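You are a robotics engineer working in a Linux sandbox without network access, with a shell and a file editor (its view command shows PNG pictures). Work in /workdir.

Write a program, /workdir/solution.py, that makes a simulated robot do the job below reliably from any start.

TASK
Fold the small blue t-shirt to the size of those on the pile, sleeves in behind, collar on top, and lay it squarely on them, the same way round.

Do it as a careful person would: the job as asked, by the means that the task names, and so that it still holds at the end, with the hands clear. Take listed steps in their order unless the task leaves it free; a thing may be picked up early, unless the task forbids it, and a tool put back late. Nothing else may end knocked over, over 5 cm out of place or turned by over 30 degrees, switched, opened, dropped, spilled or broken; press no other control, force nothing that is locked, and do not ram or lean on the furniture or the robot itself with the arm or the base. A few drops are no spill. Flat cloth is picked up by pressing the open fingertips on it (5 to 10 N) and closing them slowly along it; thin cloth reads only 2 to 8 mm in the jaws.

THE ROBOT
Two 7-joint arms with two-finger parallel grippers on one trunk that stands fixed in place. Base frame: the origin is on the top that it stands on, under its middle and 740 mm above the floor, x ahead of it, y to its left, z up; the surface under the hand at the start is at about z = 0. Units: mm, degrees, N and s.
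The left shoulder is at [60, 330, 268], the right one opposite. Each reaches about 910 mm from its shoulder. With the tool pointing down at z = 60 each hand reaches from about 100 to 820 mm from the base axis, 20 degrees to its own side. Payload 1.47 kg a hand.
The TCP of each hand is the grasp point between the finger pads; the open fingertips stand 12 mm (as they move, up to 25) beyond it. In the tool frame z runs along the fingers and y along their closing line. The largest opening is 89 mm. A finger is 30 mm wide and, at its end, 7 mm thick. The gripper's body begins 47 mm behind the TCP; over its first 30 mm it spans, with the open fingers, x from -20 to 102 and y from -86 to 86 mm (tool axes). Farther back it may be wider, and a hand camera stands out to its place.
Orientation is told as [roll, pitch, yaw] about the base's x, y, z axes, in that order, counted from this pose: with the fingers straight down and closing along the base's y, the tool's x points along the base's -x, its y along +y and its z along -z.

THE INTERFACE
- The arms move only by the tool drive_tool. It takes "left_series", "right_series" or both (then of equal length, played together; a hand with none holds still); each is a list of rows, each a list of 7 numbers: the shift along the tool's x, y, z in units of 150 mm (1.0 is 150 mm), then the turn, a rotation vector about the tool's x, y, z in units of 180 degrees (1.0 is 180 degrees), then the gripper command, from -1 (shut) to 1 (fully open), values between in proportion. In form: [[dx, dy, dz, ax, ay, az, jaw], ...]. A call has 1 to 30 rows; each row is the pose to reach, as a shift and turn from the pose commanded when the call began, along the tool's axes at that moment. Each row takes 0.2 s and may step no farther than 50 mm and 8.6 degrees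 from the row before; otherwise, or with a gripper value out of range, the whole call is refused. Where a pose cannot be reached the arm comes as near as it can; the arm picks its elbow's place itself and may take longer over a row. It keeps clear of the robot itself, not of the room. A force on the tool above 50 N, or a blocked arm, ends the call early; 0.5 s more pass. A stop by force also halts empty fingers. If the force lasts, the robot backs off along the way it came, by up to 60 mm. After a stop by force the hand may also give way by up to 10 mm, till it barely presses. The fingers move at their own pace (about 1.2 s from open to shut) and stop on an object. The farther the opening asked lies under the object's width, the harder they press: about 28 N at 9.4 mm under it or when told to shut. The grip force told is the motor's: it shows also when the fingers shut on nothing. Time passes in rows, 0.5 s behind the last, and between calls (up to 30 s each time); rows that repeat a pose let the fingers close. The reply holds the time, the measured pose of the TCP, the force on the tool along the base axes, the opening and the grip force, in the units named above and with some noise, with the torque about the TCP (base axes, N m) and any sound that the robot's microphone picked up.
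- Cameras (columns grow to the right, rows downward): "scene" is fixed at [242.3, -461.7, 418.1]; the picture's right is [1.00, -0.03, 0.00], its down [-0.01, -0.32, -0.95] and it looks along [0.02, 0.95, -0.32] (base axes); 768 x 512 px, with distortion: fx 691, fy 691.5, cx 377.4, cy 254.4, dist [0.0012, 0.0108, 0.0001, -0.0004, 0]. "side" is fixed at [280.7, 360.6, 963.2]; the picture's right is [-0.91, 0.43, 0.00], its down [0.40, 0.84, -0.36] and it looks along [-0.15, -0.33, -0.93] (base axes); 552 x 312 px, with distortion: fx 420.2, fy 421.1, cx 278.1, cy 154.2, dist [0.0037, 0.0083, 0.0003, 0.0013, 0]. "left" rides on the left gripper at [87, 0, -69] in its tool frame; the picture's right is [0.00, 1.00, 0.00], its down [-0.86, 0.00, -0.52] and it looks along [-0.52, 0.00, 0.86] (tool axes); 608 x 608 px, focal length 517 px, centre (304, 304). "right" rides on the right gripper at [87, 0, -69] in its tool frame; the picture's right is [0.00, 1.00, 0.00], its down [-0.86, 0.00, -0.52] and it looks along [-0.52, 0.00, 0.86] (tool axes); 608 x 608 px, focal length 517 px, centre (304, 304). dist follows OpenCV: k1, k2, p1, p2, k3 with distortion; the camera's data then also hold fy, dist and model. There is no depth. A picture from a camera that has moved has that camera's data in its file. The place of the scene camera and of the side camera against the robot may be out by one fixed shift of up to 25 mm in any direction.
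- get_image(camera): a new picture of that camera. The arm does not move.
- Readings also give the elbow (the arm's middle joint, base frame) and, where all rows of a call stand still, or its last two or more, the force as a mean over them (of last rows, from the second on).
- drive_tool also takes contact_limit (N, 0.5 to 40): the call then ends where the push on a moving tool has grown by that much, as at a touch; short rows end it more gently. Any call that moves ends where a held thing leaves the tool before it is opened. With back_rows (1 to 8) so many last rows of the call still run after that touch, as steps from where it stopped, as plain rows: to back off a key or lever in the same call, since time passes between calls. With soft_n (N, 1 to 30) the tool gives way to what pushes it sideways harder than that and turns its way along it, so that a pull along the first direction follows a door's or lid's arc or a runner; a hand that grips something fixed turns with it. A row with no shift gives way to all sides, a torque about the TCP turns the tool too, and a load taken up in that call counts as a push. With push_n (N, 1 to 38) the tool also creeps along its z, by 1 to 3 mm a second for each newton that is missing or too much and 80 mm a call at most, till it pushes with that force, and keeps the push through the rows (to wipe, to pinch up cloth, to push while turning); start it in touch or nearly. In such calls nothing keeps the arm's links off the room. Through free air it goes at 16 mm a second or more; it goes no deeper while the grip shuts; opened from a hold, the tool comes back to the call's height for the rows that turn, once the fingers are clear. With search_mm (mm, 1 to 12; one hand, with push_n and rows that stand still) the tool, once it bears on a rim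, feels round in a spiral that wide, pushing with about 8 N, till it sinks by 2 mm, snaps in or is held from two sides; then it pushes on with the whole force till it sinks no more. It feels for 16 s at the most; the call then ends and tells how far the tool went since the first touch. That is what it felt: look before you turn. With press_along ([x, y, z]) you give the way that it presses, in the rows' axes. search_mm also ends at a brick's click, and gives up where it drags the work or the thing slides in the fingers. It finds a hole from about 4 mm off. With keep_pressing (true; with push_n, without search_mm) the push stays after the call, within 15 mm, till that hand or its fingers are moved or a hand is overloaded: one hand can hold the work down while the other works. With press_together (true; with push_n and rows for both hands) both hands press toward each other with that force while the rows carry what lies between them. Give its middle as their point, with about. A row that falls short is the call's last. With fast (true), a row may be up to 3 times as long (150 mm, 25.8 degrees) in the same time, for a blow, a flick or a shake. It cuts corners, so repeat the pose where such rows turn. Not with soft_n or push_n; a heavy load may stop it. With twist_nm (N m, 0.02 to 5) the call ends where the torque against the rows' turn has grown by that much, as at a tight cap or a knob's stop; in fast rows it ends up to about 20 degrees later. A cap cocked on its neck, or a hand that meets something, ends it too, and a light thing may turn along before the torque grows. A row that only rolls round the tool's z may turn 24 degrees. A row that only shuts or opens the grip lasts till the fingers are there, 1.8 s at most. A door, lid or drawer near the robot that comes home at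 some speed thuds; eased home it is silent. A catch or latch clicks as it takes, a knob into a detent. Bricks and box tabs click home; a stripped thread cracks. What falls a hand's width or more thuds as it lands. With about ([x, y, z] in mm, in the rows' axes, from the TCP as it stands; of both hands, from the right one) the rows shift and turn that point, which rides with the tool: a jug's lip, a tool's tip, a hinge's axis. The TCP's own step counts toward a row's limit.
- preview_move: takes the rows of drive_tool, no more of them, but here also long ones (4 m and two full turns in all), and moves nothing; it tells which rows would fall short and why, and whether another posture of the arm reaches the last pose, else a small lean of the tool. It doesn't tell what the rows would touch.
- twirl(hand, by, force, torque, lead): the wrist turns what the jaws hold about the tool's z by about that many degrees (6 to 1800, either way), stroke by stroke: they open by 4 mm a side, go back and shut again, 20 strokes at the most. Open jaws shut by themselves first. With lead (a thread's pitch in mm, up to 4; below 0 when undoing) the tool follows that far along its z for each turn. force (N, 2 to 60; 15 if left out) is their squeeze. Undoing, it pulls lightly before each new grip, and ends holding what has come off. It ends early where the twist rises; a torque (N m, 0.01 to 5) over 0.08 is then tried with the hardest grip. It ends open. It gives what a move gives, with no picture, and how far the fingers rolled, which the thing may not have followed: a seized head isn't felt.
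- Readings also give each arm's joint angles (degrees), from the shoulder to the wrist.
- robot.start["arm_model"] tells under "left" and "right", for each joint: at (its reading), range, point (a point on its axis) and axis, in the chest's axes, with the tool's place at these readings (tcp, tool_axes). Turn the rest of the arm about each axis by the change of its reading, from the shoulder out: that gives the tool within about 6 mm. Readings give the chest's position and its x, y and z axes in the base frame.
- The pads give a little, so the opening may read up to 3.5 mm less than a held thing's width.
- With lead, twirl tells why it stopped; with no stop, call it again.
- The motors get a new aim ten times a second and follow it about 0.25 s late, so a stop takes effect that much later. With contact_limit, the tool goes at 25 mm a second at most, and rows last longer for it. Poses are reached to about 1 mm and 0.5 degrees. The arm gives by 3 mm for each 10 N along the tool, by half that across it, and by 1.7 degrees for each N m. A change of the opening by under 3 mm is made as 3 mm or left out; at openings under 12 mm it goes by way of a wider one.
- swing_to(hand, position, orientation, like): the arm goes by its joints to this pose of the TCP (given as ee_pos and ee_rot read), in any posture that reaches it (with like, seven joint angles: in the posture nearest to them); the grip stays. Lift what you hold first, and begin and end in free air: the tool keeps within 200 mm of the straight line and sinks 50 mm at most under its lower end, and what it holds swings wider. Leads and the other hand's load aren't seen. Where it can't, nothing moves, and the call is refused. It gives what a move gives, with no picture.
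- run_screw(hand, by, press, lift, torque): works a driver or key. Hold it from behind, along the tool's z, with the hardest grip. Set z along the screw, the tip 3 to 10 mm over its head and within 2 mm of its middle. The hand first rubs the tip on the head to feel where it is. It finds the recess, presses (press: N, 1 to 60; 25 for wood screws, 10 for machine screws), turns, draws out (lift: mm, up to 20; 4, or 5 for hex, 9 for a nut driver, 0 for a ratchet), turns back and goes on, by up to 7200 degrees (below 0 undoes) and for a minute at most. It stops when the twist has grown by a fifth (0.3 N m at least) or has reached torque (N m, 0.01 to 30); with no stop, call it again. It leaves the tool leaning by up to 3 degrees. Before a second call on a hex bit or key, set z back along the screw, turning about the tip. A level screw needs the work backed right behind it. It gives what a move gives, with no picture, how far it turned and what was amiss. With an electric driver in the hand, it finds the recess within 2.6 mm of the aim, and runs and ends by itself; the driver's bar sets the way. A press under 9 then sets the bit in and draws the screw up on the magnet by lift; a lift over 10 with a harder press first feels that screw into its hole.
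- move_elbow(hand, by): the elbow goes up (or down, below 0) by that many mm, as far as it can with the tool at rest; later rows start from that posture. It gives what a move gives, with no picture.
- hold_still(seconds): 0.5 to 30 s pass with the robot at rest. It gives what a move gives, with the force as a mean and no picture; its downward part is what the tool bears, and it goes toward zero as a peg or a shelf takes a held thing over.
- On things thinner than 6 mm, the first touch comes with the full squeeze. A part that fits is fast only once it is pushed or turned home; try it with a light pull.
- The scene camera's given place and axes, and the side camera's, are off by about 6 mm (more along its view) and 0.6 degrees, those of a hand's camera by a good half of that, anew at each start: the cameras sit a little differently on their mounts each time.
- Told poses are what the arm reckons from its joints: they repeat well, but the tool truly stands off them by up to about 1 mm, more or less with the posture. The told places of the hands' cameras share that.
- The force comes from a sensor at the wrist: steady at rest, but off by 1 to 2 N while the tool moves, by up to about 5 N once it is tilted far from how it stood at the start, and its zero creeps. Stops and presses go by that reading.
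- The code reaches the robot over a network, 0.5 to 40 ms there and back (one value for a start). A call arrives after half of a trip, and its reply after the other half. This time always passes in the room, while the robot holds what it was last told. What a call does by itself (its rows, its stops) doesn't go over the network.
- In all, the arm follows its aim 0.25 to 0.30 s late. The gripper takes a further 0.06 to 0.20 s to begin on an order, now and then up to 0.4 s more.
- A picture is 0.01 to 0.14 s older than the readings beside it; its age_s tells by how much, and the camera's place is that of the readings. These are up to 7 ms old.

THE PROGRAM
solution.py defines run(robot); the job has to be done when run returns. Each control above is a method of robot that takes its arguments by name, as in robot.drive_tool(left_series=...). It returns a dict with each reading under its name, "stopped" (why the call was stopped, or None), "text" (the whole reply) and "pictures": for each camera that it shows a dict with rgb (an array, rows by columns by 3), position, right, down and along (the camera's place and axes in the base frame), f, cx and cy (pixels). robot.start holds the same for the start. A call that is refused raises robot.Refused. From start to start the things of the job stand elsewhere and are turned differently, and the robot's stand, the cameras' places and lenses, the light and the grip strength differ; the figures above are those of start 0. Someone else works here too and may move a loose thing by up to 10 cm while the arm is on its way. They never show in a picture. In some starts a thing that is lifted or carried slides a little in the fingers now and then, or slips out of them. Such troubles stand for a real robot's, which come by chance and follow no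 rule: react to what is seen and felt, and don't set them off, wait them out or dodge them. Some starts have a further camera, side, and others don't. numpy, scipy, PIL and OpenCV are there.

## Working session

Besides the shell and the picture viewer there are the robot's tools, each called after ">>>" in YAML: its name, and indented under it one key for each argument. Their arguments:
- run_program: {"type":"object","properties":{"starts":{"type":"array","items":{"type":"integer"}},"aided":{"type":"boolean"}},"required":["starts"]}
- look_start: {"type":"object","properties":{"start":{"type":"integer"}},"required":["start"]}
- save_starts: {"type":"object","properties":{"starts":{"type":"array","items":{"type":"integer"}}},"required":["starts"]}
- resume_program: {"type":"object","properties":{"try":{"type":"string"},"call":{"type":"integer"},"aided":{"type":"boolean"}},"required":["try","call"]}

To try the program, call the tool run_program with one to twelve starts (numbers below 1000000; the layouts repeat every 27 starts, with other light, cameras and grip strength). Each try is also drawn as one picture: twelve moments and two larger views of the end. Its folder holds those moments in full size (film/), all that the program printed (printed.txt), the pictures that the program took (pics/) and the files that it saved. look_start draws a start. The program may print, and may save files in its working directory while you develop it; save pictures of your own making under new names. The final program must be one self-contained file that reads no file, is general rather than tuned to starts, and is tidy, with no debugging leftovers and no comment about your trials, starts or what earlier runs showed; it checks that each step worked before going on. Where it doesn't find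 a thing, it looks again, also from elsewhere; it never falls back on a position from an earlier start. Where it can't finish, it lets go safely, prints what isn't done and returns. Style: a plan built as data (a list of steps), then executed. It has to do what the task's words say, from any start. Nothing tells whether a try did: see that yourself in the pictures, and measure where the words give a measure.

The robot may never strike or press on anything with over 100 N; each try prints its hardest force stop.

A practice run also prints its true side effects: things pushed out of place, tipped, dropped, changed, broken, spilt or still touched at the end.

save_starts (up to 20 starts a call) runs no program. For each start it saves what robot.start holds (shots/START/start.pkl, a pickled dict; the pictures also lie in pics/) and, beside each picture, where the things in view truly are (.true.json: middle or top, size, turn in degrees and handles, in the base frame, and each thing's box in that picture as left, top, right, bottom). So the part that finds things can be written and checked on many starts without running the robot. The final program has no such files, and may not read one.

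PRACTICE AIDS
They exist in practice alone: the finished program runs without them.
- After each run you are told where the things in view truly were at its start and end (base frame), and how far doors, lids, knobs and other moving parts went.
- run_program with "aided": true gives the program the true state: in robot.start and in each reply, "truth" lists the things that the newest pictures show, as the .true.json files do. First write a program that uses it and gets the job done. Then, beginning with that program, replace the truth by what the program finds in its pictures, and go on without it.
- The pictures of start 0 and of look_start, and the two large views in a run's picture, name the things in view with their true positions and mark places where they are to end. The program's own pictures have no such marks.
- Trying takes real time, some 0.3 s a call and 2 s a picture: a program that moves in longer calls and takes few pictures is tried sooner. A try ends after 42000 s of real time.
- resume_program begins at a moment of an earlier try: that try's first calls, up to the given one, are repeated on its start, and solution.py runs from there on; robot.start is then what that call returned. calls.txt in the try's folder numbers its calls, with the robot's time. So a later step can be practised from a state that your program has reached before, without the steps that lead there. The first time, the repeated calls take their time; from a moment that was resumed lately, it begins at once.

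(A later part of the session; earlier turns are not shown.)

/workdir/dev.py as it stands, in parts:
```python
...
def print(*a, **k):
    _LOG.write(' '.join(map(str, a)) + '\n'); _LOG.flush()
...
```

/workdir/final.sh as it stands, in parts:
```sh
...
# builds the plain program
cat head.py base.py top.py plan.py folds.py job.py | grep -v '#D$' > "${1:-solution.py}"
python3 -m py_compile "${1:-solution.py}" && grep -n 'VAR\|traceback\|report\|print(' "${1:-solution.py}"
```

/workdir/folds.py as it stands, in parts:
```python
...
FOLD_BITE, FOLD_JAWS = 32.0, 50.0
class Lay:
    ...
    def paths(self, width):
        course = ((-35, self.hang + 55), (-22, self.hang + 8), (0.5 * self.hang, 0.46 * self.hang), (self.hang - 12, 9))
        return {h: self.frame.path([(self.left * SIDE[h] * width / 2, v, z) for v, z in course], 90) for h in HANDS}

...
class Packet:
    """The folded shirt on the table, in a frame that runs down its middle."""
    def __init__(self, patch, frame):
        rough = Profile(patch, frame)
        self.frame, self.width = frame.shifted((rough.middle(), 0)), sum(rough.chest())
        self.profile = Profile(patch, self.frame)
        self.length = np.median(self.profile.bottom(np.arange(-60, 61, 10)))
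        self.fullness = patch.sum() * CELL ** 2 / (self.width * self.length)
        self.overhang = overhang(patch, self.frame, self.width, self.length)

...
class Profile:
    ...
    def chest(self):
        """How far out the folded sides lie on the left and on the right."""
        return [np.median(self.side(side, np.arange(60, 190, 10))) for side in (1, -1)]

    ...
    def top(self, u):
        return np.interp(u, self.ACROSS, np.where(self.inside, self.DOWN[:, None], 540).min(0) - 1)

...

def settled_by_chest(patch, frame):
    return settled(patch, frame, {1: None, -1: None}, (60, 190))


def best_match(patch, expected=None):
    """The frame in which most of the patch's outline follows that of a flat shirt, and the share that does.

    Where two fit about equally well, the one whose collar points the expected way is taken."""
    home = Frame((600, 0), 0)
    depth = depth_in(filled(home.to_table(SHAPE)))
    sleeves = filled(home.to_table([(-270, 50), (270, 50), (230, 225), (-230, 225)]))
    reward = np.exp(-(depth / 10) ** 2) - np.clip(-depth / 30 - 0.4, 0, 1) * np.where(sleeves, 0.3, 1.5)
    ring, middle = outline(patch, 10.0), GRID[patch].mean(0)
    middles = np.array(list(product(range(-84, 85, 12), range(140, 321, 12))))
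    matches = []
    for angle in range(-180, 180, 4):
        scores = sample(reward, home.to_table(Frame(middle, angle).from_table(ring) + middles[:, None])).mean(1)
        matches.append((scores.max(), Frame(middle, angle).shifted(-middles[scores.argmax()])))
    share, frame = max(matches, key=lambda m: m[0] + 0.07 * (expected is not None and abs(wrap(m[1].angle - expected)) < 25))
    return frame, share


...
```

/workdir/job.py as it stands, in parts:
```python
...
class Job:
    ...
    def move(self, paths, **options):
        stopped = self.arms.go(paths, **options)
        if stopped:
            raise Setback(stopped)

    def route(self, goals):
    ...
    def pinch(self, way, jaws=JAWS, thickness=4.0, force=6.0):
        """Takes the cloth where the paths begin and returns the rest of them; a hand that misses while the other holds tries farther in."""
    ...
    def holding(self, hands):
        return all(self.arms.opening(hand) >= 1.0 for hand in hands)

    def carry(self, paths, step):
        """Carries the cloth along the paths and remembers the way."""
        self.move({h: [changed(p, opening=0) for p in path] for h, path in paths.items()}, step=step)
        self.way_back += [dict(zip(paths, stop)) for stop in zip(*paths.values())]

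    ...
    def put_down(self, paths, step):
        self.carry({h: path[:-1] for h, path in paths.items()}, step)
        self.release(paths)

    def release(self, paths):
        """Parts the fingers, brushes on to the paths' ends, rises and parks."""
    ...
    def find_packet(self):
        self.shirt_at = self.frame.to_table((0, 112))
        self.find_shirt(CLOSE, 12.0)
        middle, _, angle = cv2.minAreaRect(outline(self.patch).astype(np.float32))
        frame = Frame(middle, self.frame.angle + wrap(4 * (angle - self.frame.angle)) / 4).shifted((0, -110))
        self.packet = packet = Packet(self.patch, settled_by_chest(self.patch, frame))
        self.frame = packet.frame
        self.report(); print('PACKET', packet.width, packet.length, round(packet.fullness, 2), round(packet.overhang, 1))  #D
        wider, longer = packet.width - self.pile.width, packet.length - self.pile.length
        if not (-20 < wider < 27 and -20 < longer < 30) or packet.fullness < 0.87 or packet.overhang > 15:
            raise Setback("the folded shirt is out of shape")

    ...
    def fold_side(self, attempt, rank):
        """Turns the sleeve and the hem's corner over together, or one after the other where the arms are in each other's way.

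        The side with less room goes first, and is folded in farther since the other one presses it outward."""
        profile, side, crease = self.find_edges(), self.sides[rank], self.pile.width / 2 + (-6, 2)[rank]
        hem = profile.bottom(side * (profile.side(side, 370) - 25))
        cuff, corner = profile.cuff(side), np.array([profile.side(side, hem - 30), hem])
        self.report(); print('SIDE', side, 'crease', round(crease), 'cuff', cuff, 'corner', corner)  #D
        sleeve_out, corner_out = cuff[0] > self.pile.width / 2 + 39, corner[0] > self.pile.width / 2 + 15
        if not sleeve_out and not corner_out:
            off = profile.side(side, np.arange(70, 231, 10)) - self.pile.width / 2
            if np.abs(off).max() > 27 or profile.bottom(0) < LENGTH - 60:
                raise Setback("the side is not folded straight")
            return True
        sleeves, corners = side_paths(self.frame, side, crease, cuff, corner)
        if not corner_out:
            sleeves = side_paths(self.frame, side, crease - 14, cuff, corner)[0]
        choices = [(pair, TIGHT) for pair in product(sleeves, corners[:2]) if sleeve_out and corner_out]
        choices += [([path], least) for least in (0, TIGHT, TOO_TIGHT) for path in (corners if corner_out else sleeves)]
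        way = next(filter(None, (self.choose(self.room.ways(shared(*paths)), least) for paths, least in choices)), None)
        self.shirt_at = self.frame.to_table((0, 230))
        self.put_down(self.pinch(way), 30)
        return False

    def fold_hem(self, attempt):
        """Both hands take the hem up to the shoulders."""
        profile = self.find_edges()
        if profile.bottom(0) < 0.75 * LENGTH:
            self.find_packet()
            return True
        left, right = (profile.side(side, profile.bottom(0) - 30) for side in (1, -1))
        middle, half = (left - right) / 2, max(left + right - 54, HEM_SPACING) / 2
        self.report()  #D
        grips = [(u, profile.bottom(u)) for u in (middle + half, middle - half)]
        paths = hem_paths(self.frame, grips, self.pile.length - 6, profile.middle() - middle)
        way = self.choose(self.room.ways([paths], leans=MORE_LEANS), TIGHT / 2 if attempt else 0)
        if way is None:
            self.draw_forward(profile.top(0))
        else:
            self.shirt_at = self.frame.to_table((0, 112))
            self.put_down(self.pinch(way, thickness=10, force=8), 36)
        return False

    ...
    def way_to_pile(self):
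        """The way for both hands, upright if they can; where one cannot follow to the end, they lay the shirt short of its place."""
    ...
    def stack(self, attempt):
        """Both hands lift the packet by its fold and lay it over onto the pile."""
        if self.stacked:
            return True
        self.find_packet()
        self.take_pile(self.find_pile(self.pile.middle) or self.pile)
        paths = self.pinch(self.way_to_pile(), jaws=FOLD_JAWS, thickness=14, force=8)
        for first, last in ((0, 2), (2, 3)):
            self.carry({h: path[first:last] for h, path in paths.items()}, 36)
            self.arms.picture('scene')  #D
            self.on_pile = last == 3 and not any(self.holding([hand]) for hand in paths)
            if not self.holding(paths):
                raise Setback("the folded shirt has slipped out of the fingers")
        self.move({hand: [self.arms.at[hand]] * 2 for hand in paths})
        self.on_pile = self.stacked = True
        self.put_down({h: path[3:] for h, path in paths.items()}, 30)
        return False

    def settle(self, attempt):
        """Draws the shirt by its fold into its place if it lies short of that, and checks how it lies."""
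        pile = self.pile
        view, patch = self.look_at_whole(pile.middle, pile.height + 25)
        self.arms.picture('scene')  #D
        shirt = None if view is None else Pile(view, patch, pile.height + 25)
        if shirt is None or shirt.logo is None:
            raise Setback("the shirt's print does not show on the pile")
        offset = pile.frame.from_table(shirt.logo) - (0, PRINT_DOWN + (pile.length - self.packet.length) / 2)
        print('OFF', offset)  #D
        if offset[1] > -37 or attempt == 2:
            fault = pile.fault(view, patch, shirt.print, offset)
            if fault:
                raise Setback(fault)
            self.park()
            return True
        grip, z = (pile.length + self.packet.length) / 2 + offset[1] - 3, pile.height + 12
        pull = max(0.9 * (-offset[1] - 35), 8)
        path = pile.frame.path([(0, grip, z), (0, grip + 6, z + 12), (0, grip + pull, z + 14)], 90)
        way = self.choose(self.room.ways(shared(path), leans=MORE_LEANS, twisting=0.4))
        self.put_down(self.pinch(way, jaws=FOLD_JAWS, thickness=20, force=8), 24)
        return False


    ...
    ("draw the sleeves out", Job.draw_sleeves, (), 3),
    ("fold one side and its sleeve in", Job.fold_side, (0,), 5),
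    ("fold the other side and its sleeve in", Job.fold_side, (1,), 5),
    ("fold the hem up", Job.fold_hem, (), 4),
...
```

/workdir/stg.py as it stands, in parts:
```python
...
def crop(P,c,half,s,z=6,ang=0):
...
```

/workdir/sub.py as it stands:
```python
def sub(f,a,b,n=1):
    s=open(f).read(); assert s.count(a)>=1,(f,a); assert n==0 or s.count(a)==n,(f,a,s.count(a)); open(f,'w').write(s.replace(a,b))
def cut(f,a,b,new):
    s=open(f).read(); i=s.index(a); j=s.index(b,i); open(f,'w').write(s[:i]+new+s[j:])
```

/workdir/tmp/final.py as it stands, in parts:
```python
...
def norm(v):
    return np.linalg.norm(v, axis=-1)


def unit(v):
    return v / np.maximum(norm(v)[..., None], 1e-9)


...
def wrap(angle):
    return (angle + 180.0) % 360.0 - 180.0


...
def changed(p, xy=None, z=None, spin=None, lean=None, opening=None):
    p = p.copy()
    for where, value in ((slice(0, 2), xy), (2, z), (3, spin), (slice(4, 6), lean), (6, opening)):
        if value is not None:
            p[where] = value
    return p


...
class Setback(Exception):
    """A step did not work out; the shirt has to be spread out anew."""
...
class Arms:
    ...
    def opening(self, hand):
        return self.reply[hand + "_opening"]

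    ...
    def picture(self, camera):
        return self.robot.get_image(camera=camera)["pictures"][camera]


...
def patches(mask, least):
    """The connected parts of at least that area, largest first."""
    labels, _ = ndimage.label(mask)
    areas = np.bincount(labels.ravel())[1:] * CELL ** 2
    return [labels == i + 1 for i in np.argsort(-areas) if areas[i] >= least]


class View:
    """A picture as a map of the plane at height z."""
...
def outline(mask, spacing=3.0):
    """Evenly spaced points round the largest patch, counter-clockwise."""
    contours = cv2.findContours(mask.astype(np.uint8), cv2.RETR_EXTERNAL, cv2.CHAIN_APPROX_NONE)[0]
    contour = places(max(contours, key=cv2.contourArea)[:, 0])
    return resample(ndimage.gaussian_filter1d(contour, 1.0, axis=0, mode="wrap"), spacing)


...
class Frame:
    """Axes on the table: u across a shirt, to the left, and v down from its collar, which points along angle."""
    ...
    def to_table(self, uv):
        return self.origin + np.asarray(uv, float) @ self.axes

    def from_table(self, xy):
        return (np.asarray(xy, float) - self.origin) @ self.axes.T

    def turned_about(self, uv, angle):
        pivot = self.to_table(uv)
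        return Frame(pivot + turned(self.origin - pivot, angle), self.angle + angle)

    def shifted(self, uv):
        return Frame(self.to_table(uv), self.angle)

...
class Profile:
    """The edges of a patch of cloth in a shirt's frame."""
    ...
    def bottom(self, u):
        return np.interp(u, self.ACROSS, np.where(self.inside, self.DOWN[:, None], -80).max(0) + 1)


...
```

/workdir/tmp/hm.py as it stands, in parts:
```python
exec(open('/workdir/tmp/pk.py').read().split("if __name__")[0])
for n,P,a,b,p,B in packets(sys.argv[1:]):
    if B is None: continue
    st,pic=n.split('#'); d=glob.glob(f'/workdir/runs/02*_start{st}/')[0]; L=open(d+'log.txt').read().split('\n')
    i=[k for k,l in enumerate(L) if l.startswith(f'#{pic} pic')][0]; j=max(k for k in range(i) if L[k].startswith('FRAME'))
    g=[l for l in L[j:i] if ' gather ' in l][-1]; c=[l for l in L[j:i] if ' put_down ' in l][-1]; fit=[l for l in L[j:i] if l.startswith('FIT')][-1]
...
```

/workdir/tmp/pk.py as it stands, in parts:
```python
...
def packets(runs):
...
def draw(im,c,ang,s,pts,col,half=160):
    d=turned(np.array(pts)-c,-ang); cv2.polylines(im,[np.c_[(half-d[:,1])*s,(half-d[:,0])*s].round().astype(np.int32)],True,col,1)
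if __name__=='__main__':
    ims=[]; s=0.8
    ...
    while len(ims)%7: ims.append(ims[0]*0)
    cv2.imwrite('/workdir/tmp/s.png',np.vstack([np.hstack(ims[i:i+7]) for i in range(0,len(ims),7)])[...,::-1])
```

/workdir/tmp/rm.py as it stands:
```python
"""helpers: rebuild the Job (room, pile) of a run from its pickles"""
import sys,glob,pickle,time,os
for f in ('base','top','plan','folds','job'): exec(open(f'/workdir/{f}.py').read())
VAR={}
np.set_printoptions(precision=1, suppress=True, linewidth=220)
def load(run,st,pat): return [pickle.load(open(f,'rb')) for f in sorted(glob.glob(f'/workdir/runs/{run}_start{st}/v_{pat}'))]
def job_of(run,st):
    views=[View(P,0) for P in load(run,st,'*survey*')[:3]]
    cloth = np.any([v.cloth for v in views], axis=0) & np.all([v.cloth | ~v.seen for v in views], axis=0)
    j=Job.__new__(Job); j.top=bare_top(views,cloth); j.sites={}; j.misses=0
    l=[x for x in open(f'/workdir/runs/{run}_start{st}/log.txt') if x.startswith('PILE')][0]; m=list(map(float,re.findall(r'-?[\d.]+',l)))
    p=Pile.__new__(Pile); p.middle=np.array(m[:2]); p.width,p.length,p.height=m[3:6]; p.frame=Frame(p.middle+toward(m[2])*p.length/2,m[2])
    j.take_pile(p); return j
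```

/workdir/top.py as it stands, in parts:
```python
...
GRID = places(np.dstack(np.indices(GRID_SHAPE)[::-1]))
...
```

```bash
cd /workdir && python3 tmp/hm.py 020 021 > tmp/hm.txt; python3 - <<'EOF'
import re,numpy as np
R=[]
for l in open('/workdir/tmp/hm.txt'):
    w=l.split(); o=[float(x) for x in re.findall(r"'([\d.]+)'",l)][-2:]
    e=np.mean([float(a) for a,b in re.findall(r'\((\d+), (\d+)\)',l)[:2]])
    R.append((float(w[2]),float(w[4]),float(w[6]),np.mean(o),max(o),min(o),e))
R=np.array(R)
for name,cols in(('hem',[2]),('hem+o',[2,3]),('hem+max',[2,4]),('hem+min',[2,5]),('all',[2,3,6])):
    A=np.c_[np.ones(len(R)),R[:,cols]-R[:,cols].mean(0)]
    for y,n in((R[:,0],'fold'),(R[:,1],'top')):
        c=np.linalg.lstsq(A,y,rcond=None)[0]; print(name,n,c.round(2),'sd',y.std().round(1),(y-A@c).std().round(1))
print(R.mean(0))
EOF
grep -h "pic settle\|^OFF\| stack n\| put_down n" runs/021_start144/log.txt | sed -n 1,30p | cut -c1-220
```

```text
hem fold [205.92   0.89] sd 10.7 9.0
hem top [-5.25  0.43] sd 13.8 13.5
hem+o fold [205.92   0.78  -7.85] sd 10.7 6.8
hem+o top [ -5.25   0.21 -14.87] sd 13.8 7.9
hem+max fold [205.92   0.8   -5.46] sd 10.7 7.7
hem+max top [ -5.25   0.22 -11.38] sd 13.8 9.5
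hem+min fold [205.92   0.8   -7.83] sd 10.7 6.6
hem+min top [ -5.25   0.27 -13.59] sd 13.8 8.5
all fold [ 2.0592e+02  7.4000e-01 -7.6400e+00  1.4000e-01] sd 10.7 6.8
all top [ -5.25   0.12 -14.41   0.31] sd 13.8 7.8
[205.91666667  -5.25       433.75         2.87083333   3.30416667
   2.4375      18.72916667]
#17 [1503s t=59.2] put_down n=20 l:[291 444 39.1] [-11 7 -103] F[0.2, -1.2, 1.2] o4.5 g28.3 r:[235 196 33.6] [0 -0 -102] F[0.7, 0.5, 0.3] o6.5 g17.3
#29 [2080s t=84.8] put_down n=20 l:[289 446 39.1] [-11 7 -102] F[0.3, -0.3, -0.2] o2.8 g27.8 r:[232 195 33.5] [-0 0 -102] F[0.3, 0.6, 1.1] o3.2 g27.5
#49 [2703s t=120.5] put_down n=8 l:[258 323 45.8] [-17 -22 174] F[0.3, 0.0, 0.3] o3.2 g27.9
#57 [3087s t=138.3] put_down n=11 l:[488 264 38.9] [-0 -0 174] F[0.0, 0.2, 0.4] o4.5 g7.6
#66 [3432s t=157.3] put_down n=11 l:[519 273 37.8] [-0 -1 173] F[-0.5, -0.4, 0.8] o4.0 g27.8 r:[229 268 35.3] [0 -0 173] F[0.1, -0.3, 0.8] o4.0 g27.5
#77 [4177s t=190.6] put_down n=17 l:[645 291 48.6] [-0 -8 -101] F[-0.2, 0.2, 0.5] o4.5 g27.5 r:[625 179 47.5] [-4 27 -102] F[-0.5, 0.5, -0.3] o4.0 g28.2
#89 [4904s t=215.8] put_down n=30 l:[592 123 34.4] [-0 0 -117] F[-0.2, -0.2, 2.6] o7.5 g27.8
#90 [4960s t=216.7] put_down n=2 l:[629 129 33.4] [-1 0 -110] F[-1.3, 0.6, 4.4] o7.5 g28.3
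#101 [5301s t=237.7] stack n=11 l:[606 202 345.8] [-0 -0 -111] F[0.2, 0.1, -0.8] o6.5 g27.4 r:[558 92 347.7] [-18 -7 70] F[0.0, 0.2, -0.7] o7.5 g25.8
#103 [5374s t=240.1] stack n=9 l:[586 -111 350.4] [15 -13 -111] F[0.2, -0.1, -0.7] o6.0 g27.8 r:[551 -229 347.8] [0 0 70] F[0.4, 0.6, 0.2] o7.5 g25.7
#105 [5406s t=241.0] stack n=2 l:[586 -111 350.5] [15 -13 -111] F[-0.1, -0.2, -0.5] o6.0 g28.0 r:[551 -228 347.7] [-0 0 70] F[0.4, 0.5, 0.2] o7.5 g26.3
#106 [5504s t=244.2] put_down n=13 l:[376 -44 114.2] [0 -0 -109] F[0.2, 0.5, 0.4] o6.0 g28.1 r:[341 -157 118.1] [10 -2 70] F[0.2, -0.1, 0.0] o7.5 g25.6
#112 pic settle right
#113 pic settle scene
OFF [ 0.8 42.2]
#119 [5799s t=268.9] put_down n=28 l:[473 247 61.9] [0 -0 174] F[-0.1, -0.2, 0.7] o4.5 g27.9
#131 [6570s t=301.3] put_down n=23 l:[296 485 32.9] [0 0 -102] F[0.6, -0.2, 1.6] o5.2 g28.3 r:[229 161 34.1] [0 1 -102] F[0.9, -0.1, 3.0] o6.8 g16.6
#144 [6884s t=327.3] put_down n=23 l:[291 473 32.6] [-0 0 -102] F[0.0, -0.6, 1.1] o3.2 g27.8 r:[230 168 31.7] [0 -0 -102] F[0.6, 0.5, 1.0] o2.5 g27.3
#156 [7397s t=385.0] put_down n=18 l:[591 375 34.7] [-0 0 78] F[-0.3, 0.2, 1.8] o4.0 g27.8 r:[540 139 33.4] [0 0 -102] F[0.0, 0.6, 0.5] o2.8 g27.2
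#169 [7684s t=414.5] put_down n=20 l:[290 445 38.0] [-11 7 -103] F[-0.1, -0.5, -0.3] o3.2 g28.6 r:[235 196 33.2] [0 0 -102] F[0.8, 0.5, 0.3] o3.2 g27.9
#181 [7965s t=441.5] put_down n=18 l:[593 391 33.5] [0 0 -102] F[-0.2, -0.8, -0.1] o2.8 g27.2 r:[538 125 33.3] [0 0 -102] F[0.1, 1.2, 0.8] o2.5 g27.7
#200 [8285s t=475.4] put_down n=7 l:[222 340 43.2] [5 -27 168] F[0.4, 0.2, -0.3] o2.5 g28.3
#208 [8461s t=489.3] put_down n=10 l:[473 265 38.3] [0 -0 173] F[0.1, 0.2, 0.2] o3.5 g27.9
#217 [8637s t=503.2] put_down n=10 l:[472 170 87.0] [0 -0 172] F[0.0, 0.7, -0.3] o4.5 g28.1 r:[179 218 64.2] [0 -0 172] F[0.6, 0.2, 0.0] o2.8 g27.4
#231 [8951s t=527.2] put_down n=20 l:[288 427 37.5] [-12 -3 -102] F[0.0, -0.5, -0.1] o2.0 g27.8 r:[239 216 33.9] [0 -0 -102] F[0.6, 0.4, 0.1] o3.5 g27.9
#243 [9267s t=554.4] put_down n=18 l:[601 430 32.6] [0 0 -102] F[-0.5, -0.9, -0.4] o2.8 g28.0 r:[529 89 33.4] [0 0 -102] F[0.8, 1.4, 0.2] o2.5 g28.4
#262 [9643s t=589.4] put_down n=8 l:[243 351 42.3] [3 -27 172] F[0.0, 0.0, -0.2] o2.5 g27.9
#271 [9834s t=606.1] put_down n=10 l:[501 300 39.0] [0 -0 175] F[-0.2, 0.2, 0.1] o4.5 g27.8
#279 [10007s t=621.5] put_down n=13 l:[501 306 37.4] [0 -0 175] F[0.0, -0.4, 0.6] o3.5 g28.0 r:[208 278 35.6] [0 0 175] F[1.0, 0.5, 0.5] o2.8 g28.4
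#287 [10159s t=635.9] put_down n=5 r:[197 241 36.5] [0 -0 174] F[0.9, 0.1, 0.5] o4.0 g27.1
```

```bash
cd /workdir && cat > tmp/tr.py <<'EOF'
import sys,re,glob,numpy as np
num=lambda s:list(map(float,re.findall(r'-?\d+\.?\d*',s)))
R=[];S=[]
for run in sys.argv[1:]:
  for d in sorted(glob.glob(f'/workdir/runs/{run}_start*/')):
    try: L=open(d+'log.txt').read().split('\n')
    except: continue
    st=d.split('start')[1][:-1]; step=''; done=True; side=None; turned=0
    for l in L:
        if l.startswith('PILE'): pile=num(l)
        if l.startswith('STEP'): step=l[5:]
        if l.startswith('STEP fold the hem'): turned=0; ho=None
        if step.startswith('fold the hem') and ' put_down ' in l: ho=np.mean(num(' '.join(re.findall(r' o([\d.]+)',l))))
        if step.startswith('turn') and ' put_down ' in l: turned=num(re.findall(r' o([\d.]+)',l)[0])[0]
        if l.startswith('STEP lay the'): done=False; way=[0]
        if l.startswith('PACKET'): p=num(l)
        if l.startswith('WAY'): way=num(l)
        if step.startswith('lay the') and ' put_down ' in l: o=num(' '.join(re.findall(r' o([\d.]+)',l)))
        if l.startswith('OFF') and not done:
            done=True; f=num(l); print(run,st,'short',way[0],'P',p[:2],'hem o',ho,'turn o',turned,'o',o,'off',f,'pure',round(f[1]+(pile[4]-p[1])/2))
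            if way[0]==0 and len(o)==2: R.append((f[1],f[1]+(pile[4]-p[1])/2,np.mean(o),p[1],ho,turned,f[0],o[0]-o[1]))
R=np.array(R); print(len(R),R.mean(0).round(1))
for cols in([2],[3],[4],[5],[2,3,4]):
    A=np.c_[np.ones(len(R)),R[:,cols]-R[:,cols].mean(0)]; y=R[:,1]; c=np.linalg.lstsq(A,y,rcond=None)[0]; print(cols,c.round(2),y.std().round(1),(y-A@c).std().round(1))
print(np.corrcoef(R[:,6],R[:,7])[0,1])
EOF
python3 tmp/tr.py 018 019 020 021
cat > tmp/sd.py <<'EOF'
import sys,re,glob,numpy as np
num=lambda s:list(map(float,re.findall(r'-?\d+\.?\d*',s)))
R=[]
for run in sys.argv[1:]:
  for d in sorted(glob.glob(f'/workdir/runs/{run}_start*/')):
    try: L=open(d+'log.txt').read().split('\n')
    except: continue
    st=d.split('start')[1][:-1]; step=''; pend=None
    for l in L:
        if l.startswith('STEP'): step=l[5:]; n=0; pend=None
        if l.startswith('FRAME'): fr=num(l)
        if l.startswith('SIDE'):
            s=num(l); side=int(s[0]); prof=np.array(fr[3:11] if side>0 else fr[11:19]); other=np.array(fr[11:19] if side>0 else fr[3:11])
            if pend and 'o' in pend and len(pend['o'])==2 and pend['n']==0:
                R.append((prof[1:3].mean()-pend['s'][1],prof[5:7].mean()-pend['s'][1],pend['o'][0],pend['o'][1],pend['s'][2],pend['s'][3],pend['s'][4],step.startswith('fold one'),prof[1:3].mean()+other[1:3].mean())); print(run,st,side,np.array(R[-1]).round(1))
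            pend={'s':s,'n':n,'fr':fr}; n+=1
        if pend and ' put_down ' in l:
            g=re.findall(r'[lr]:\[(.*?)\].*? o([\d.]+)',l); a=np.radians(pend['fr'][2])
            pend['o']=[float(o) for _,o in sorted(g,key=lambda x:-(np.array(num(x[0])[:2])@[np.cos(a),np.sin(a)]))]
np.set_printoptions(precision=2,suppress=True)
R=np.array(R,float); R=R[R[:,7]==1]; print(len(R),R.mean(0))
for y,cs in((0,([2],[4],[5],[2,4],[2,4,5])),(1,([3],[6],[3,6]))):
  for cols in cs:
    A=np.c_[np.ones(len(R)),R[:,cols]-R[:,cols].mean(0)]; c=np.linalg.lstsq(A,R[:,y],rcond=None)[0]; print(y,cols,c,R[:,y].std().round(1),(R[:,y]-A@c).std().round(1))
EOF
python3 tmp/sd.py 018 019 020 021 | tail -12
```

```text
020 110 short 125.0 P [170.0, 217.0] hem o 2.9000000000000004 turn o 4.3 o [4.7, 4.7] off [8.0, -55.0] pure -57
020 112 short 45.0 P [178.0, 213.0] hem o 3.2 turn o 4.8 o [5.6, 6.8] off [-1.0, -21.0] pure -21
020 113 short 0.0 P [176.0, 229.0] hem o 2.0 turn o 4.0 o [3.2, 5.6] off [24.0, -15.0] pure -21
020 117 short 0.0 P [188.0, 219.0] hem o 2.75 turn o 2.4 o [6.0, 4.3] off [17.0, 6.0] pure 3
020 118 short 85.0 P [172.0, 217.0] hem o 1.95 turn o 3.7 o [8.1, 7.1] off [17.0, -95.0] pure -98
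020 119 short 0.0 P [166.0, 223.0] hem o 1.95 turn o 3.9 o [5.5, 4.3] off [17.0, -28.0] pure -33
020 121 short 0.0 P [202.0, 219.0] hem o 2.95 turn o 3.7 o [6.5, 6.5] off [-1.0, 6.0] pure 3
020 128 short 0.0 P [180.0, 209.0] hem o 3.2 turn o 4.9 o [5.7, 5.7] off [13.0, -10.0] pure -6
020 133 short 0.0 P [198.0, 225.0] hem o 2.6 turn o 3.6 o [5.2, 4.8] off [21.0, 4.0] pure 0
021 135 short 0.0 P [196.0, 217.0] hem o 2.5 turn o 3.6 o [4.0, 5.7] off [3.9, -12.1] pure -12
021 136 short 0.0 P [182.0, 215.0] hem o 2.65 turn o 4.0 o [4.0, 6.5] off [-14.5, -7.2] pure -7
021 137 short 125.0 P [178.0, 219.0] hem o 2.5999999999999996 turn o 4.7 o [4.7, 6.0] off [-8.4, -85.6] pure -88
021 138 short 0.0 P [168.0, 221.0] hem o 3.8 turn o 6.4 o [3.6, 4.0] off [-1.9, -11.3] pure -13
021 139 short 20.0 P [182.0, 221.0] hem o 2.2 turn o 3.6 o [4.7, 6.1] off [-11.2, -28.7] pure -32
021 140 short 0.0 P [186.0, 215.0] hem o 2.2 turn o 4.4 o [6.4, 7.2] off [3.5, 3.0] pure 3
021 141 short 0.0 P [162.0, 215.0] hem o 2.55 turn o 3.5 o [7.2, 4.8] off [14.5, -10.4] pure -12
021 142 short 0.0 P [180.0, 221.0] hem o 3.0 turn o 3.6 o [7.3, 5.9] off [-2.8, 14.1] pure 11
021 143 short 0.0 P [174.0, 237.0] hem o 1.75 turn o 4.5 o [6.7, 6.4] off [22.4, 4.8] pure -6
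021 144 short 0.0 P [168.0, 233.0] hem o 4.25 turn o 7.5 o [6.0, 7.5] off [0.8, 42.2] pure 30
021 144 short 0.0 P [162.0, 231.0] hem o 4.65 turn o 7.2 o [6.5, 5.5] off [2.4, 19.4] pure 8
021 145 short 45.0 P [196.0, 225.0] hem o 3.0 turn o 0 o [2.0, 4.8] off [-36.2, -74.2] pure -79
021 146 short 0.0 P [180.0, 207.0] hem o 2.55 turn o 0 o [3.9, 5.9] off [-39.9, -33.0] pure -30
16 [-1.70e+00 -5.10e+00  5.60e+00  2.21e+02  2.80e+00  4.20e+00  5.00e+00
 -2.00e-01]
[2] [-5.06 11.44] 15.1 11.2
[3] [-5.06  0.69] 15.1 14.1
[4] [-5.06 11.5 ] 15.1 12.2
[5] [-5.06  4.85] 15.1 12.6
[2, 3, 4] [-5.06  9.83  0.33  9.63] 15.1 7.5
0.4349044752360171
021 145 -1 [ -7.  -10.    3.2   2.  203.  114.  163.    0.  172. ]
021 146 -1 [-11.  -28.    4.3   3.5 217.  114.  147.    1.  250. ]
021 146 1 [ -8.  -10.    3.9   3.1 189.   80.  153.    1.  272. ]
41 [ -0.76  -5.98   3.33   2.66 211.29 111.51 154.93   1.   295.02]
0 [2] [-0.76 -5.77] 8.4 6.4
0 [4] [-0.76  0.02] 8.4 8.4
0 [5] [-0.76  0.23] 8.4 7.7
0 [2, 4] [-0.76 -6.07 -0.08] 8.4 6.3
0 [2, 4, 5] [-0.76 -5.32 -0.12  0.12] 8.4 6.2
1 [3] [ -5.98 -12.67] 9.5 7.7
1 [6] [-5.98  1.47] 9.5 8.2
1 [3, 6] [ -5.98 -10.75   1.13] 9.5 6.9
```

```bash
cd /workdir && grep -n -B14 -A8 "arm was blocked" runs/021_start144/log.txt | cut -c1-250 | head -40; grep -n -B8 -A6 "held thing left" runs/021_start145/log.txt | cut -c1-250 | head -24; grep -h "^FIT -" runs/021_start*/log.txt | cut -c1-12 | sort | uniq -c | tr '\n' ';'
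```

```text
336-#210 [8500s t=492.6] park n=4 l:[309 330 478.2] [0 0 180] F[0.3, -0.5, -0.4] o88.8 g0.1 r:[312 -328 482.3] [0 -0 -180] F[0.4, 0.2, 0.1] o88.5 g0.0
337-#211 [8503s t=493.8] straighten n=0 l:[310 330 480.1] [0 0 180] F[-0.3, 0.2, -0.3] o88.8 g0.1 r:[312 -329 482.3] [0 -0 -180] F[0.4, 0.2, 0.0] o88.5 g0.1
338-#212 [8506s t=494.7] find_shirt n=2 l:[342 286 575.3] [-0 31 -180] F[0.2, 0.0, -1.1] o88.8 g0.0 r:[312 -329 482.3] [0 -0 -180] F[0.4, 0.1, 0.0] o88.5 g0.0
339-#213 pic find_shirt left
340-FRAME [608.2 257. ] -7.7 L [71. 81. 89. 97. 95. 89. 85. 81.] R [159. 193. 195. 153. 153. 155. 157. 157.] top [23. 11. -3.  9. 13. 11.  7. -1. 87.] bottom [431. 429. 429. 429. 429. 429. 431. 431. 423.]
341-SIDE 1 crease 81 cuff [ 87. 130.] corner [ 83. 431.]
342-STEP fold the other side and its sleeve in
343-FRAME [608.2 257. ] -7.7 L [71. 81. 89. 97. 95. 89. 85. 81.] R [159. 193. 195. 153. 153. 155. 157. 157.] top [23. 11. -3.  9. 13. 11.  7. -1. 87.] bottom [431. 429. 429. 429. 429. 429. 431. 431. 423.]
344-SIDE -1 crease 89 cuff [195. 110.] corner [158. 427.]
345-FIT 22 0.0 {'left': [[474, 85, 24, -8, 0, 0, 0], [481, 286, 40, -8, 0, 0, 30]], 'right': [[185, 162, 24, -8, 0, 0, 0], [196, 309, 43, -8, -9, 9, 30]]}
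346-#214 [8514s t=497.2] pinch n=7 l:[474 85 133.8] [0 0 172] F[-0.1, 0.2, -0.3] o42.0 g0.1 r:[185 162 134.8] [0 -0 172] F[0.3, 0.1, 0.2] o42.0 g0.0
347-#215 [8524s t=498.5] gather n=3 l:[475 86 34.3] [0 0 172] F[0.1, -0.2, -0.3] o42.0 g0.1 r:[184 161 35.6] [0 -0 172] F[0.1, 0.2, 0.2] o42.0 g0.1
348-#216 [8581s t=500.8] gather n=5 l:[476 86 26.8] [-0 0 172] F[-1.2, 2.4, 8.0] o4.5 g27.7 r:[186 162 27.0] [0 -0 172] F[0.0, 0.2, 5.4] o2.8 g28.2
349-#217 [8637s t=503.2] put_down n=10 l:[472 170 87.0] [0 -0 172] F[0.0, 0.7, -0.3] o4.5 g28.1 r:[179 218 64.2] [0 -0 172] F[0.6, 0.2, 0.0] o2.8 g27.4
350:    STOP stopped in row 7 (left hand): the arm was blocked (arm near the other arm); the commanded pose is now the measured one
351:SETBACK fold the other side and its sleeve in stopped in row 7 (left hand): the arm was blocked (arm near the other arm); the commanded pose is now the measured one 
352:Could not fold the other side and its sleeve in: stopped in row 7 (left hand): the arm was blocked (arm near the other arm); the commanded pose is now the measured one.
353-#218 [8660s t=504.1] let_go n=2 l:[474 84 48.8] [0 0 172] F[-0.1, 0.6, -0.6] o4.5 g27.7 r:[184 161 49.2] [-0 0 172] F[0.2, 0.1, 0.3] o2.8 g27.8
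354-#219 [8681s t=505.5] let_go n=1 l:[473 84 49.4] [0 0 172] F[-0.2, 0.2, 0.0] o41.5 g0.1 r:[185 162 49.2] [-0 0 172] F[0.3, -0.1, 0.1] o41.5 g0.2
355-#220 [8691s t=507.0] let_go n=4 l:[473 84 200.8] [0 0 172] F[0.2, 0.0, -0.4] o41.5 g0.2 r:[184 161 200.6] [-0 0 172] F[0.6, -0.1, -0.2] o42.0 g0.1
356-#221 [8696s t=508.8] park n=6 l:[309 328 479.7] [0 0 180] F[-0.3, -0.5, -0.4] o88.8 g0.0 r:[308 -331 479.8] [-0 0 180] F[0.7, -0.4, -0.3] o88.8 g0.0
357-STEP keep the pile clear
358-STEP spread the shirt out face down
359-#222 [8699s t=509.9] find_shirt n=2 l:[341 286 375.8] [0 31 -180] F[-0.7, 0.2, -0.2] o88.8 g0.2 r:[308 -331 479.7] [0 0 -180] F[0.5, 0.2, -0.1] o88.8 g0.0
360-#223 pic find_shirt left
196-HEM 0 False [ 580.5 -254.7] [631.2  -9.6]
197-FIT 8 0.0 {'left': [[626, -30, 24, 78, 0, 0, 0], [238, 90, 33, 81, 0, 0, 30]], 'right': [[582, -234, 24, -102, 0, 0, 0], [200, -171, 38, -99, -9, -9, 30]]}
198-#127 [5695s t=283.2] pinch n=6 l:[626 -32 134.5] [-0 -0 -102] F[-0.1, 0.6, -0.1] o42.0 g0.0 r:[580 -233 132.7] [0 0 78] F[-0.3, 0.4, -0.2] o42.0 g0.1
199-#128 [5703s t=284.5] gather n=3 l:[626 -30 36.4] [0 -0 -102] F[-0.3, 0.1, 0.0] o42.0 g0.0 r:[579 -233 34.4] [0 0 78] F[-0.3, 0.2, 0.4] o42.0 g0.0
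200-#129 [5752s t=286.8] gather n=5 l:[627 -32 27.7] [0 -0 -102] F[-1.7, 1.1, 5.2] o1.2 g27.6 r:[581 -233 29.3] [-0 0 78] F[-1.9, 0.6, 5.4] o1.6 g26.7
201-#130 [5798s t=289.7] lay_out n=11 l:[490 20 485.9] [13 2 -98] F[-0.4, 0.2, -0.1] o0.8 g26.8 r:[465 -188 484.8] [0 0 81] F[-0.3, 0.0, 0.0] o1.2 g27.0
202-LAY 0 268 7.75
203-#131 [5864s t=293.6] put_down n=22 l:[447 58 195.6] [0 0 -99] F[-0.4, 0.2, -0.5] o0.0 g21.0 r:[407 -208 196.7] [1 0 81] F[-0.5, 0.1, -0.4] o0.4 g24.1
204:    STOP stopped in row 17 (left hand): the held thing left the tool; the commanded pose is now the measured one
205:SETBACK spread the shirt out face down stopped in row 17 (left hand): the held thing left the tool; the commanded pose is now the measured one 
206:Could not spread the shirt out face down: stopped in row 17 (left hand): the held thing left the tool; the commanded pose is now the measured one.
207-#132 [5979s t=298.6] let_go n=18 l:[626 -30 49.5] [0 0 -102] F[-0.1, 0.3, 0.0] o0.0 g21.1 r:[582 -234 48.8] [0 0 78] F[-0.5, -0.1, -0.1] o0.4 g24.9
208-#133 [6035s t=300.7] let_go n=1 l:[626 -30 49.5] [0 -0 -102] F[-0.3, 0.0, -0.1] o41.2 g0.1 r:[582 -234 48.8] [0 0 78] F[-0.4, -0.1, -0.2] o41.6 g0.1
209-#134 [6056s t=302.2] let_go n=4 l:[626 -30 200.0] [0 -0 -102] F[-0.6, 0.2, 0.0] o41.2 g0.1 r:[582 -233 200.8] [0 0 78] F[-0.7, 0.3, -0.4] o41.6 g0.0
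210-#135 [6061s t=304.2] park n=6 l:[310 330 479.6] [0 0 -180] F[0.0, 0.3, -0.3] o88.8 g0.0 r:[310 -329 480.0] [0 0 180] F[0.0, 0.0, 0.0] o88.8 g0.0
211-STEP keep the pile clear
212-STEP spread the shirt out face down
      6 FIT -1 0.0 {;      2 FIT -10 0.0 ;      1 FIT -11 0.0 ;      2 FIT -14 0.0 ;      1 FIT -17 0.0 ;      1 FIT -2 0.0 {;      1 FIT -22 0.0 ;      3 FIT -3 0.0 {;      3 FIT -7 0.0 {;      1 FIT -8 0.0 {;      1 FIT -9 0.0 {;
```

```bash
cd /workdir && cat > tmp/sk.py <<'EOF'
exec(open('/workdir/tmp/pk.py').read().split("if __name__")[0])
R=[]
for n,P,a,b,p,B in packets(sys.argv[1:]):
    if B is None: continue
    st,pic=n.split('#'); d=glob.glob(f'/workdir/runs/02*_start{st}/')[0]; L=open(d+'log.txt').read().split('\n')
    i=[k for k,l in enumerate(L) if l.startswith(f'#{pic} pic')][0]; j=max(k for k in range(i) if L[k].startswith('FRAME'))
    c=[l for l in L[j:i] if ' put_down ' in l][-1]
    v=View(P,12); patch=min(patches(v.cloth,6000),key=lambda q:norm(GRID[q]-a.to_table((0,110))).min()); pr=Profile(patch,a); u=np.arange(-50,51,10)
    g=sorted([(a.from_table(num(x)[:2])[0],float(o)) for x,o in re.findall(r'[lr]:\[(.*?)\].*? o([\d.]+)',c)])
    fr=num(L[j]); Lc,Rc=np.array(fr[3:11]),np.array(fr[11:19]); hem=np.array(fr[-9:])
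    R.append((np.polyfit(u,pr.bottom(u),1)[0]*100,pr.top(np.arange(30,61,5)).mean()-pr.top(-np.arange(30,61,5)).mean(),g[1][1]-g[0][1],(Lc[6]-Rc[6]-Lc[2]+Rc[2])/2,hem[6]-hem[2])); print(n,np.array(R[-1]))
R=np.array(R); print(np.corrcoef(R.T).round(2).tolist())
for y in(0,1):
    A=np.c_[np.ones(len(R)),R[:,2:]]; c=np.linalg.lstsq(A,R[:,y],rcond=None)[0]; print(c.round(2).tolist(),R[:,y].std(),(R[:,y]-A@c).std())
EOF
python3 tmp/sk.py 020 021
```

```text
110#77 [ 8.   8.1 -0.4 -9.   4. ]
112#161 [-3.5  2.1  0.8 -6.  -4. ]
113#124 [ 15.8  10.   -0.8 -22.  -44. ]
117#75 [ -6.5 -18.7   0.7 -12.    0. ]
118#74 [-2.7 -5.7 -0.7 -6.   2. ]
119#83 [-20.   -9.9   0.7 -16.   -4. ]
121#76 [-1.3 -0.9 -0.3 -6.  -2. ]
128#79 [14.  14.7 -0.4 -6.   0. ]
133#66 [ 6.9 18.3 -1.2 -4.  -4. ]
135#118 [ 4.   9.  -0.4 -8.   0. ]
136#82 [ 5.1  2.4 -0.3 -3.   6. ]
137#94 [ 8.7 10.3 -0.6 -4.   8. ]
138#78 [5.1 4.1 0.4 1.  0. ]
139#75 [ -4.2  -2.    0.  -13.    6. ]
140#90 [ 4.7 17.4 -1.2 -7.   6. ]
141#85 [  0.7  -4.7  -1.3 -31.  -26. ]
142#75 [ 0.2  4.6 -2.  -3.  -2. ]
143#76 [ 0.  -9.   0.3  5.  -6. ]
144#85 [ -5.8   0.3   0.5 -14.    6. ]
144#319 [ 5.6 17.6 -0.3 -2.   2. ]
145#75 [ 0.  13.9  1.6 -3.  -2. ]
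145#233 [ -2.9 -18.1   2.8   3.    4. ]
146#81 [ 7.5 21.3 -2.  -6.   0. ]
146#277 [  8.7  11.1  -1.1 -13.   12. ]
[[1.0, 0.69, -0.47, 0.08, -0.19], [0.69, 1.0, -0.56, 0.08, 0.04], [-0.47, -0.56, 1.0, 0.29, 0.15], [0.08, 0.08, 0.29, 1.0, 0.54], [-0.19, 0.04, 0.15, 0.54, 1.0]]
[3.9, -3.72, 0.39, -0.22] 7.40290300564092 5.993747427196545
[5.52, -6.47, 0.38, -0.01] 10.926386076759904 8.643915947565269
```

```bash
cd /workdir && grep -E '^(STATE|HEM|SHOULDERS|TIPS|NOWAY|FIT|LAY|SITE|PILE|PREV)' runs/021_start146/log.txt | cut -c1-210 | sed -n '1,3p;14,75p'; ls -d runs/*/ | wc -l; ls runs/*/v_*find_shirt* | cut -c6-8 | uniq -c
```

```text
LAYOUT None {}
PILE [409.  -42.3] -2.3728120039949014 178.3849195669324 213.71992806381695 60.0 0.9296930228055962 wall 790.0
STATE 33540 0.31 up False [464.6  57.6] -72 misfit 41.31 sleeves -56.0
FIT -9 0.0 {'right': [[392, 103, 28, -49, 20, -23, 0], [573, 267, 48, -49, 19, 19, 30]], 'left': [[269, 349, 27, 131, -8, 9, 0], [357, 460, 38, 131, 0, 0, 30]]}
NOWAY -225 inf
NOWAY -225 inf
NOWAY -197 inf
NOWAY -197 inf
FIT 25 0.0 {'left': [[467, 538, 24, -46, 0, 0, 0], [353, 455, 38, -46, 0, 0, 30]]}
FIT 25 0.0 {'left': [[672, 366, 24, -47, 0, 0, 0], [538, 246, 40, -47, 0, 0, 30]]}
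FIT 4 0.0 {'left': [[393, 512, 26, 40, -6, -5, 0], [682, 186, 56, 40, 4, -22, 30]], 'right': [[299, 430, 28, 40, 26, 22, 0], [597, 101, 53, 40, 11, 14, 30]]}
STATE 37308 0.3 down False [655.8 112.5] -51 misfit 47.86 sleeves -66.0
TIPS [577.3 359.6] [631.5 108.4]
FIT 8 0.0 {'left': [[573, 340, 24, -103, 0, 0, 0], [452, 566, 33, -131, 0, 0, 30]], 'right': [[609, 114, 26, 165, 7, -2, 0], [251, 383, 38, 41, 0, 13, 30]]}
LAY 0 278 1.2850262707254387
STATE 75216 0.4 up False [620.5 297.1] -35 misfit 19.3 sleeves -36.0
HEM 0 False [574.4 257.3] [648.9 466.2]
FIT 8 0.0 {'left': [[642, 446, 24, -110, 0, 0, 0], [452, 566, 33, -131, 0, 0, 30]], 'right': [[580, 265, 28, 70, 10, 28, 0], [251, 383, 38, 41, 0, 13, 30]]}
LAY 0 202 4.0
STATE 125332 0.56 up True [506.8 541.5] 101 misfit 0.81 sleeves -4.0
HEM 0 False [443.4 105.2] [727.2 148. ]
NOWAY -46 inf
SITE [232.6 379.2] 161 [25.   9.4 18.2  0. ]
HEM 180 False [443.4 105.2] [727.2 148. ]
NOWAY -57 inf
HEM 0 False [441.2 107.2] [728.  150.9]
NOWAY -45 inf
HEM 180 False [441.2 107.2] [728.  150.9]
NOWAY -58 inf
SHOULDERS 0 False [628.8 500.7] [370.6 461.8]
NOWAY -108 inf
SHOULDERS 180 False [628.8 500.7] [370.6 461.8]
NOWAY -228 inf
HEM 0 True [443.4 105.2] [727.2 148. ]
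NOWAY -57 inf
HEM 0 True [441.2 107.2] [728.  150.9]
NOWAY -58 inf
SHOULDERS 0 True [628.8 500.7] [370.6 461.8]
NOWAY -108 inf
TIPS [292.1 389. ] [443.4 105.2]
FIT 8 0.0 {'left': [[314, 390, 25, 3, -5, 0, 0], [452, 566, 33, -131, 0, 0, 30]], 'right': [[453, 123, 24, 62, 0, 0, 0], [251, 383, 38, 41, 0, 13, 30]]}
LAY 0 279 0.36208371863415323
STATE 120488 0.47 up True [674.6 422.6] 26 misfit 2.2 sleeves 88.0
HEM 180 False [241.4 386.8] [361.8 141. ]
FIT 10 0.0 {'left': [[280, 362, 28, 116, -11, 22, 0], [688, 361, 33, 71, 0, 0, 30]], 'right': [[360, 162, 25, 116, -1, 2, 0], [596, 104, 38, 71, 9, 9, 30]]}
LAY 0 233 2.2793960571289062
STATE 115508 0.42 down False [266.  348.9] 167 misfit 1.56 sleeves -30.0
SHOULDERS 180 False [424.7 540.4] [268.  290.7]
FIT 8 0.0 {'left': [[419, 519, 24, 58, 0, 0, 0], [328, 488, 33, 71, 0, 0, 30]], 'right': [[277, 310, 24, 58, 0, 0, 0], [239, 235, 33, 71, 0, 0, 30]]}
LAY 0 360 11.21880741926907
STATE 133184 0.61 down False [274.8 331.7] 166 misfit 9.92 sleeves 66.0
TIPS [360.7 538.1] [234.8 244.3]
FIT 8 0.0 {'left': [[369, 520, 24, -66, 0, 0, 0], [452, 566, 33, -131, 0, 0, 30]], 'right': [[254, 239, 24, -17, 0, 0, 0], [251, 383, 38, 41, 0, 13, 30]]}
LAY 0 260 7.75
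STATE 105100 0.4 up False [296.  434.2] 141 misfit 18.16 sleeves -20.0
HEM 0 False [480.   82.3] [690.8 316.5]
FIT 8 0.0 {'left': [[675, 302, 24, -132, 0, 0, 0], [452, 566, 33, -131, 0, 0, 30]], 'right': [[493, 107, 27, 48, -10, -11, 0], [251, 383, 38, 41, 0, 13, 30]]}
LAY 0 269 7.75
STATE 128756 0.52 up True [621.1 136. ] -51 misfit 1.0 sleeves 56.0
SHOULDERS 180 False [497.5  94.6] [729.8 302.6]
FIT 8 0.0 {'left': [[715, 288, 24, -138, 0, 0, 0], [328, 488, 33, -109, 0, 0, 30]], 'right': [[514, 114, 26, 42, -7, -7, 0], [239, 235, 33, 71, 0, 0, 30]]}
LAY 0 303 7.75
STATE 111536 0.37 down False [277.1 327.9] 165 misfit 18.16 sleeves 16.0
HEM 180 False [572.6  99.2] [615.4 389.6]
FIT 18 0.0 {'left': [[630, 366, 24, 82, 0, 0, 0], [688, 361, 33, 71, 0, 0, 30]], 'right': [[579, 117, 25, 82, 1, 5, 0], [596, 104, 38, 71, 9, 9, 30]]}
175
     35 010
     67 011
     64 012
     63 014
    132 015
    117 016
     99 017
    100 018
    103 019
    139 020
    175 021
```

```bash
cd /workdir && diff -q job.py old10/job.py; diff -q folds.py old10/folds.py; cat > tmp/e32.py <<'EOF'
import sys; sys.path.insert(0,'/workdir')
from sub import *
# blocked arms are tried again
sub('job.py','''        if stopped:
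            raise Setback(stopped)
''','''        if stopped:
            raise (Miss if "blocked" in stopped else Setback)(stopped)
''')
# grip compensation
sub('job.py','''    def carry(self, paths, step):''','''    def allow_for_grips(self, paths, usual, rate):
        """A grip that is thicker than usual has gathered more cloth: its path ends earlier, by rate for each mm."""
        mean = np.mean([self.arms.opening(hand) for hand in paths])
        eased = {}
        for hand, path in paths.items():
            less = np.clip(rate * (0.7 * self.arms.opening(hand) + 0.3 * mean - usual), -10, 28)
            back = less * unit(path[-2][:2] - path[-1][:2])
            eased[hand] = [changed(p, xy=p[:2] + min(i / (len(path) - 2), 1) * back) for i, p in enumerate(path)]
            print('GRIP', hand, self.arms.opening(hand), round(less))  #D
        return eased

    def carry(self, paths, step):''')
sub('job.py','''        self.put_down(self.pinch(way), 30)
''','''        self.put_down(self.allow_for_grips(self.pinch(way), 3.0, 14), 30)
''')
sub('job.py','''self.put_down(self.pinch(way, thickness=10, force=8), 36)''','''self.put_down(self.allow_for_grips(self.pinch(way, thickness=10, force=8), 2.8, 14), 36)''')
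sub('job.py','''if sleeve_out and corner_out]''','''if sleeve_out and corner_out and not attempt]''')
sub('job.py','Job.fold_side, (0,), 5)','Job.fold_side, (0,), 6)'); sub('job.py','Job.fold_side, (1,), 5)','Job.fold_side, (1,), 6)')
cut('job.py','''        paths = self.pinch(self.way_to_pile(), jaws''','''    def settle(self''','''        paths = self.allow_for_grips(self.pinch(self.way_to_pile(), jaws=FOLD_JAWS, thickness=14, force=8), 5.5, 7)
        for first, last, step in ((0, 2, 36), (2, 3, 36), (3, -1, 30)):
            try:
                self.carry({h: path[first:last] for h, path in paths.items()}, step)
                if last == 3:
                    self.move({hand: [self.arms.at[hand]] * 2 for hand in paths})
                    self.arms.picture('scene')  #D
            finally:
                self.on_pile = first > 0 and not any(self.holding([hand]) for hand in paths)
            if last > 0 and not self.holding(paths):
                raise Setback("the folded shirt has slipped out of the fingers")
        self.on_pile = self.stacked = True
        self.release(paths)
        return False

''')
# packet frame
cut('folds.py','def settled_by_chest','def best_match','''def squared(patch, frame):
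    """The frame of a folded shirt: square to its fold and its sides, and beginning where the collar's tips would be."""
    ring = outline(patch)
    ring = ring[frame.from_table(ring)[:, 1] > 55]

    def misfit(q):
        u, v = frame.turned_about((0, 110), q[0] / 2).from_table(ring).T
        return np.max([u - q[1], -u - q[2], v - q[3]], axis=0)
    u, v = frame.from_table(ring).T
    q = least_squares(misfit, [0, u.max() - 4, -u.min() - 4, v.max() - 4], loss="soft_l1", f_scale=2.0).x
    frame = frame.turned_about((0, 110), q[0] / 2).shifted(((q[1] - q[2]) / 2, 0))
    return frame.shifted((0, Profile(patch, frame).top(np.arange(-60, 61, 5)).mean() - 8))


''')
sub('job.py','settled_by_chest(self.patch, frame)','squared(self.patch, frame)')
sub('folds.py','''        rough = Profile(patch, frame)
        self.frame, self.width = frame.shifted((rough.middle(), 0)), sum(rough.chest())
        self.profile = Profile(patch, self.frame)
''','''        self.frame, self.profile = frame, Profile(patch, frame)
        self.width = sum(self.profile.chest())
''')
sub('job.py','packet.overhang > 15','packet.overhang > 19')
EOF
python3 tmp/e32.py && cat > tmp/pk2.py <<'EOF'
exec(open('/workdir/tmp/pk.py').read().split("if __name__")[0])
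ims=[]; s=0.7
for n,P,a,b,p,B in packets(sys.argv[1:]):
    c=b.to_table((0,110)); im=crop(P,c,(150,150),s,12,b.angle)
    v=View(P,12); patch=ndimage.binary_fill_holes(min(patches(v.cloth,6000),key=lambda q:norm(GRID[q]-c).min()))
    middle,_,angle=cv2.minAreaRect(outline(patch).astype(np.float32))
    k=Packet(patch,squared(patch,Frame(middle,a.angle+wrap(4*(angle-a.angle))/4).shifted((0,-110))))
    draw(im,c,b.angle,s,b.to_table([(-p[0]/2,0),(p[0]/2,0),(p[0]/2,p[1]),(-p[0]/2,p[1])]),(255,0,0),150)
    draw(im,c,b.angle,s,k.frame.to_table([(-k.width/2,0),(k.width/2,0),(k.width/2,k.length),(-k.width/2,k.length)]),(0,255,0),150)
    cv2.putText(im,n+f' {k.length-p[1]:.0f} ov{k.overhang:.0f} f{k.fullness:.2f}',(2,12),0,0.45,(255,0,0),1); ims.append(im)
while len(ims)%9: ims.append(ims[0]*0)
cv2.imwrite('/workdir/tmp/s.png',np.vstack([np.hstack(ims[i:i+9]) for i in range(0,len(ims),9)])[...,::-1])
EOF
rm -f tmp/s.png; python3 tmp/pk2.py 020 021
```

```text
(no output)
```

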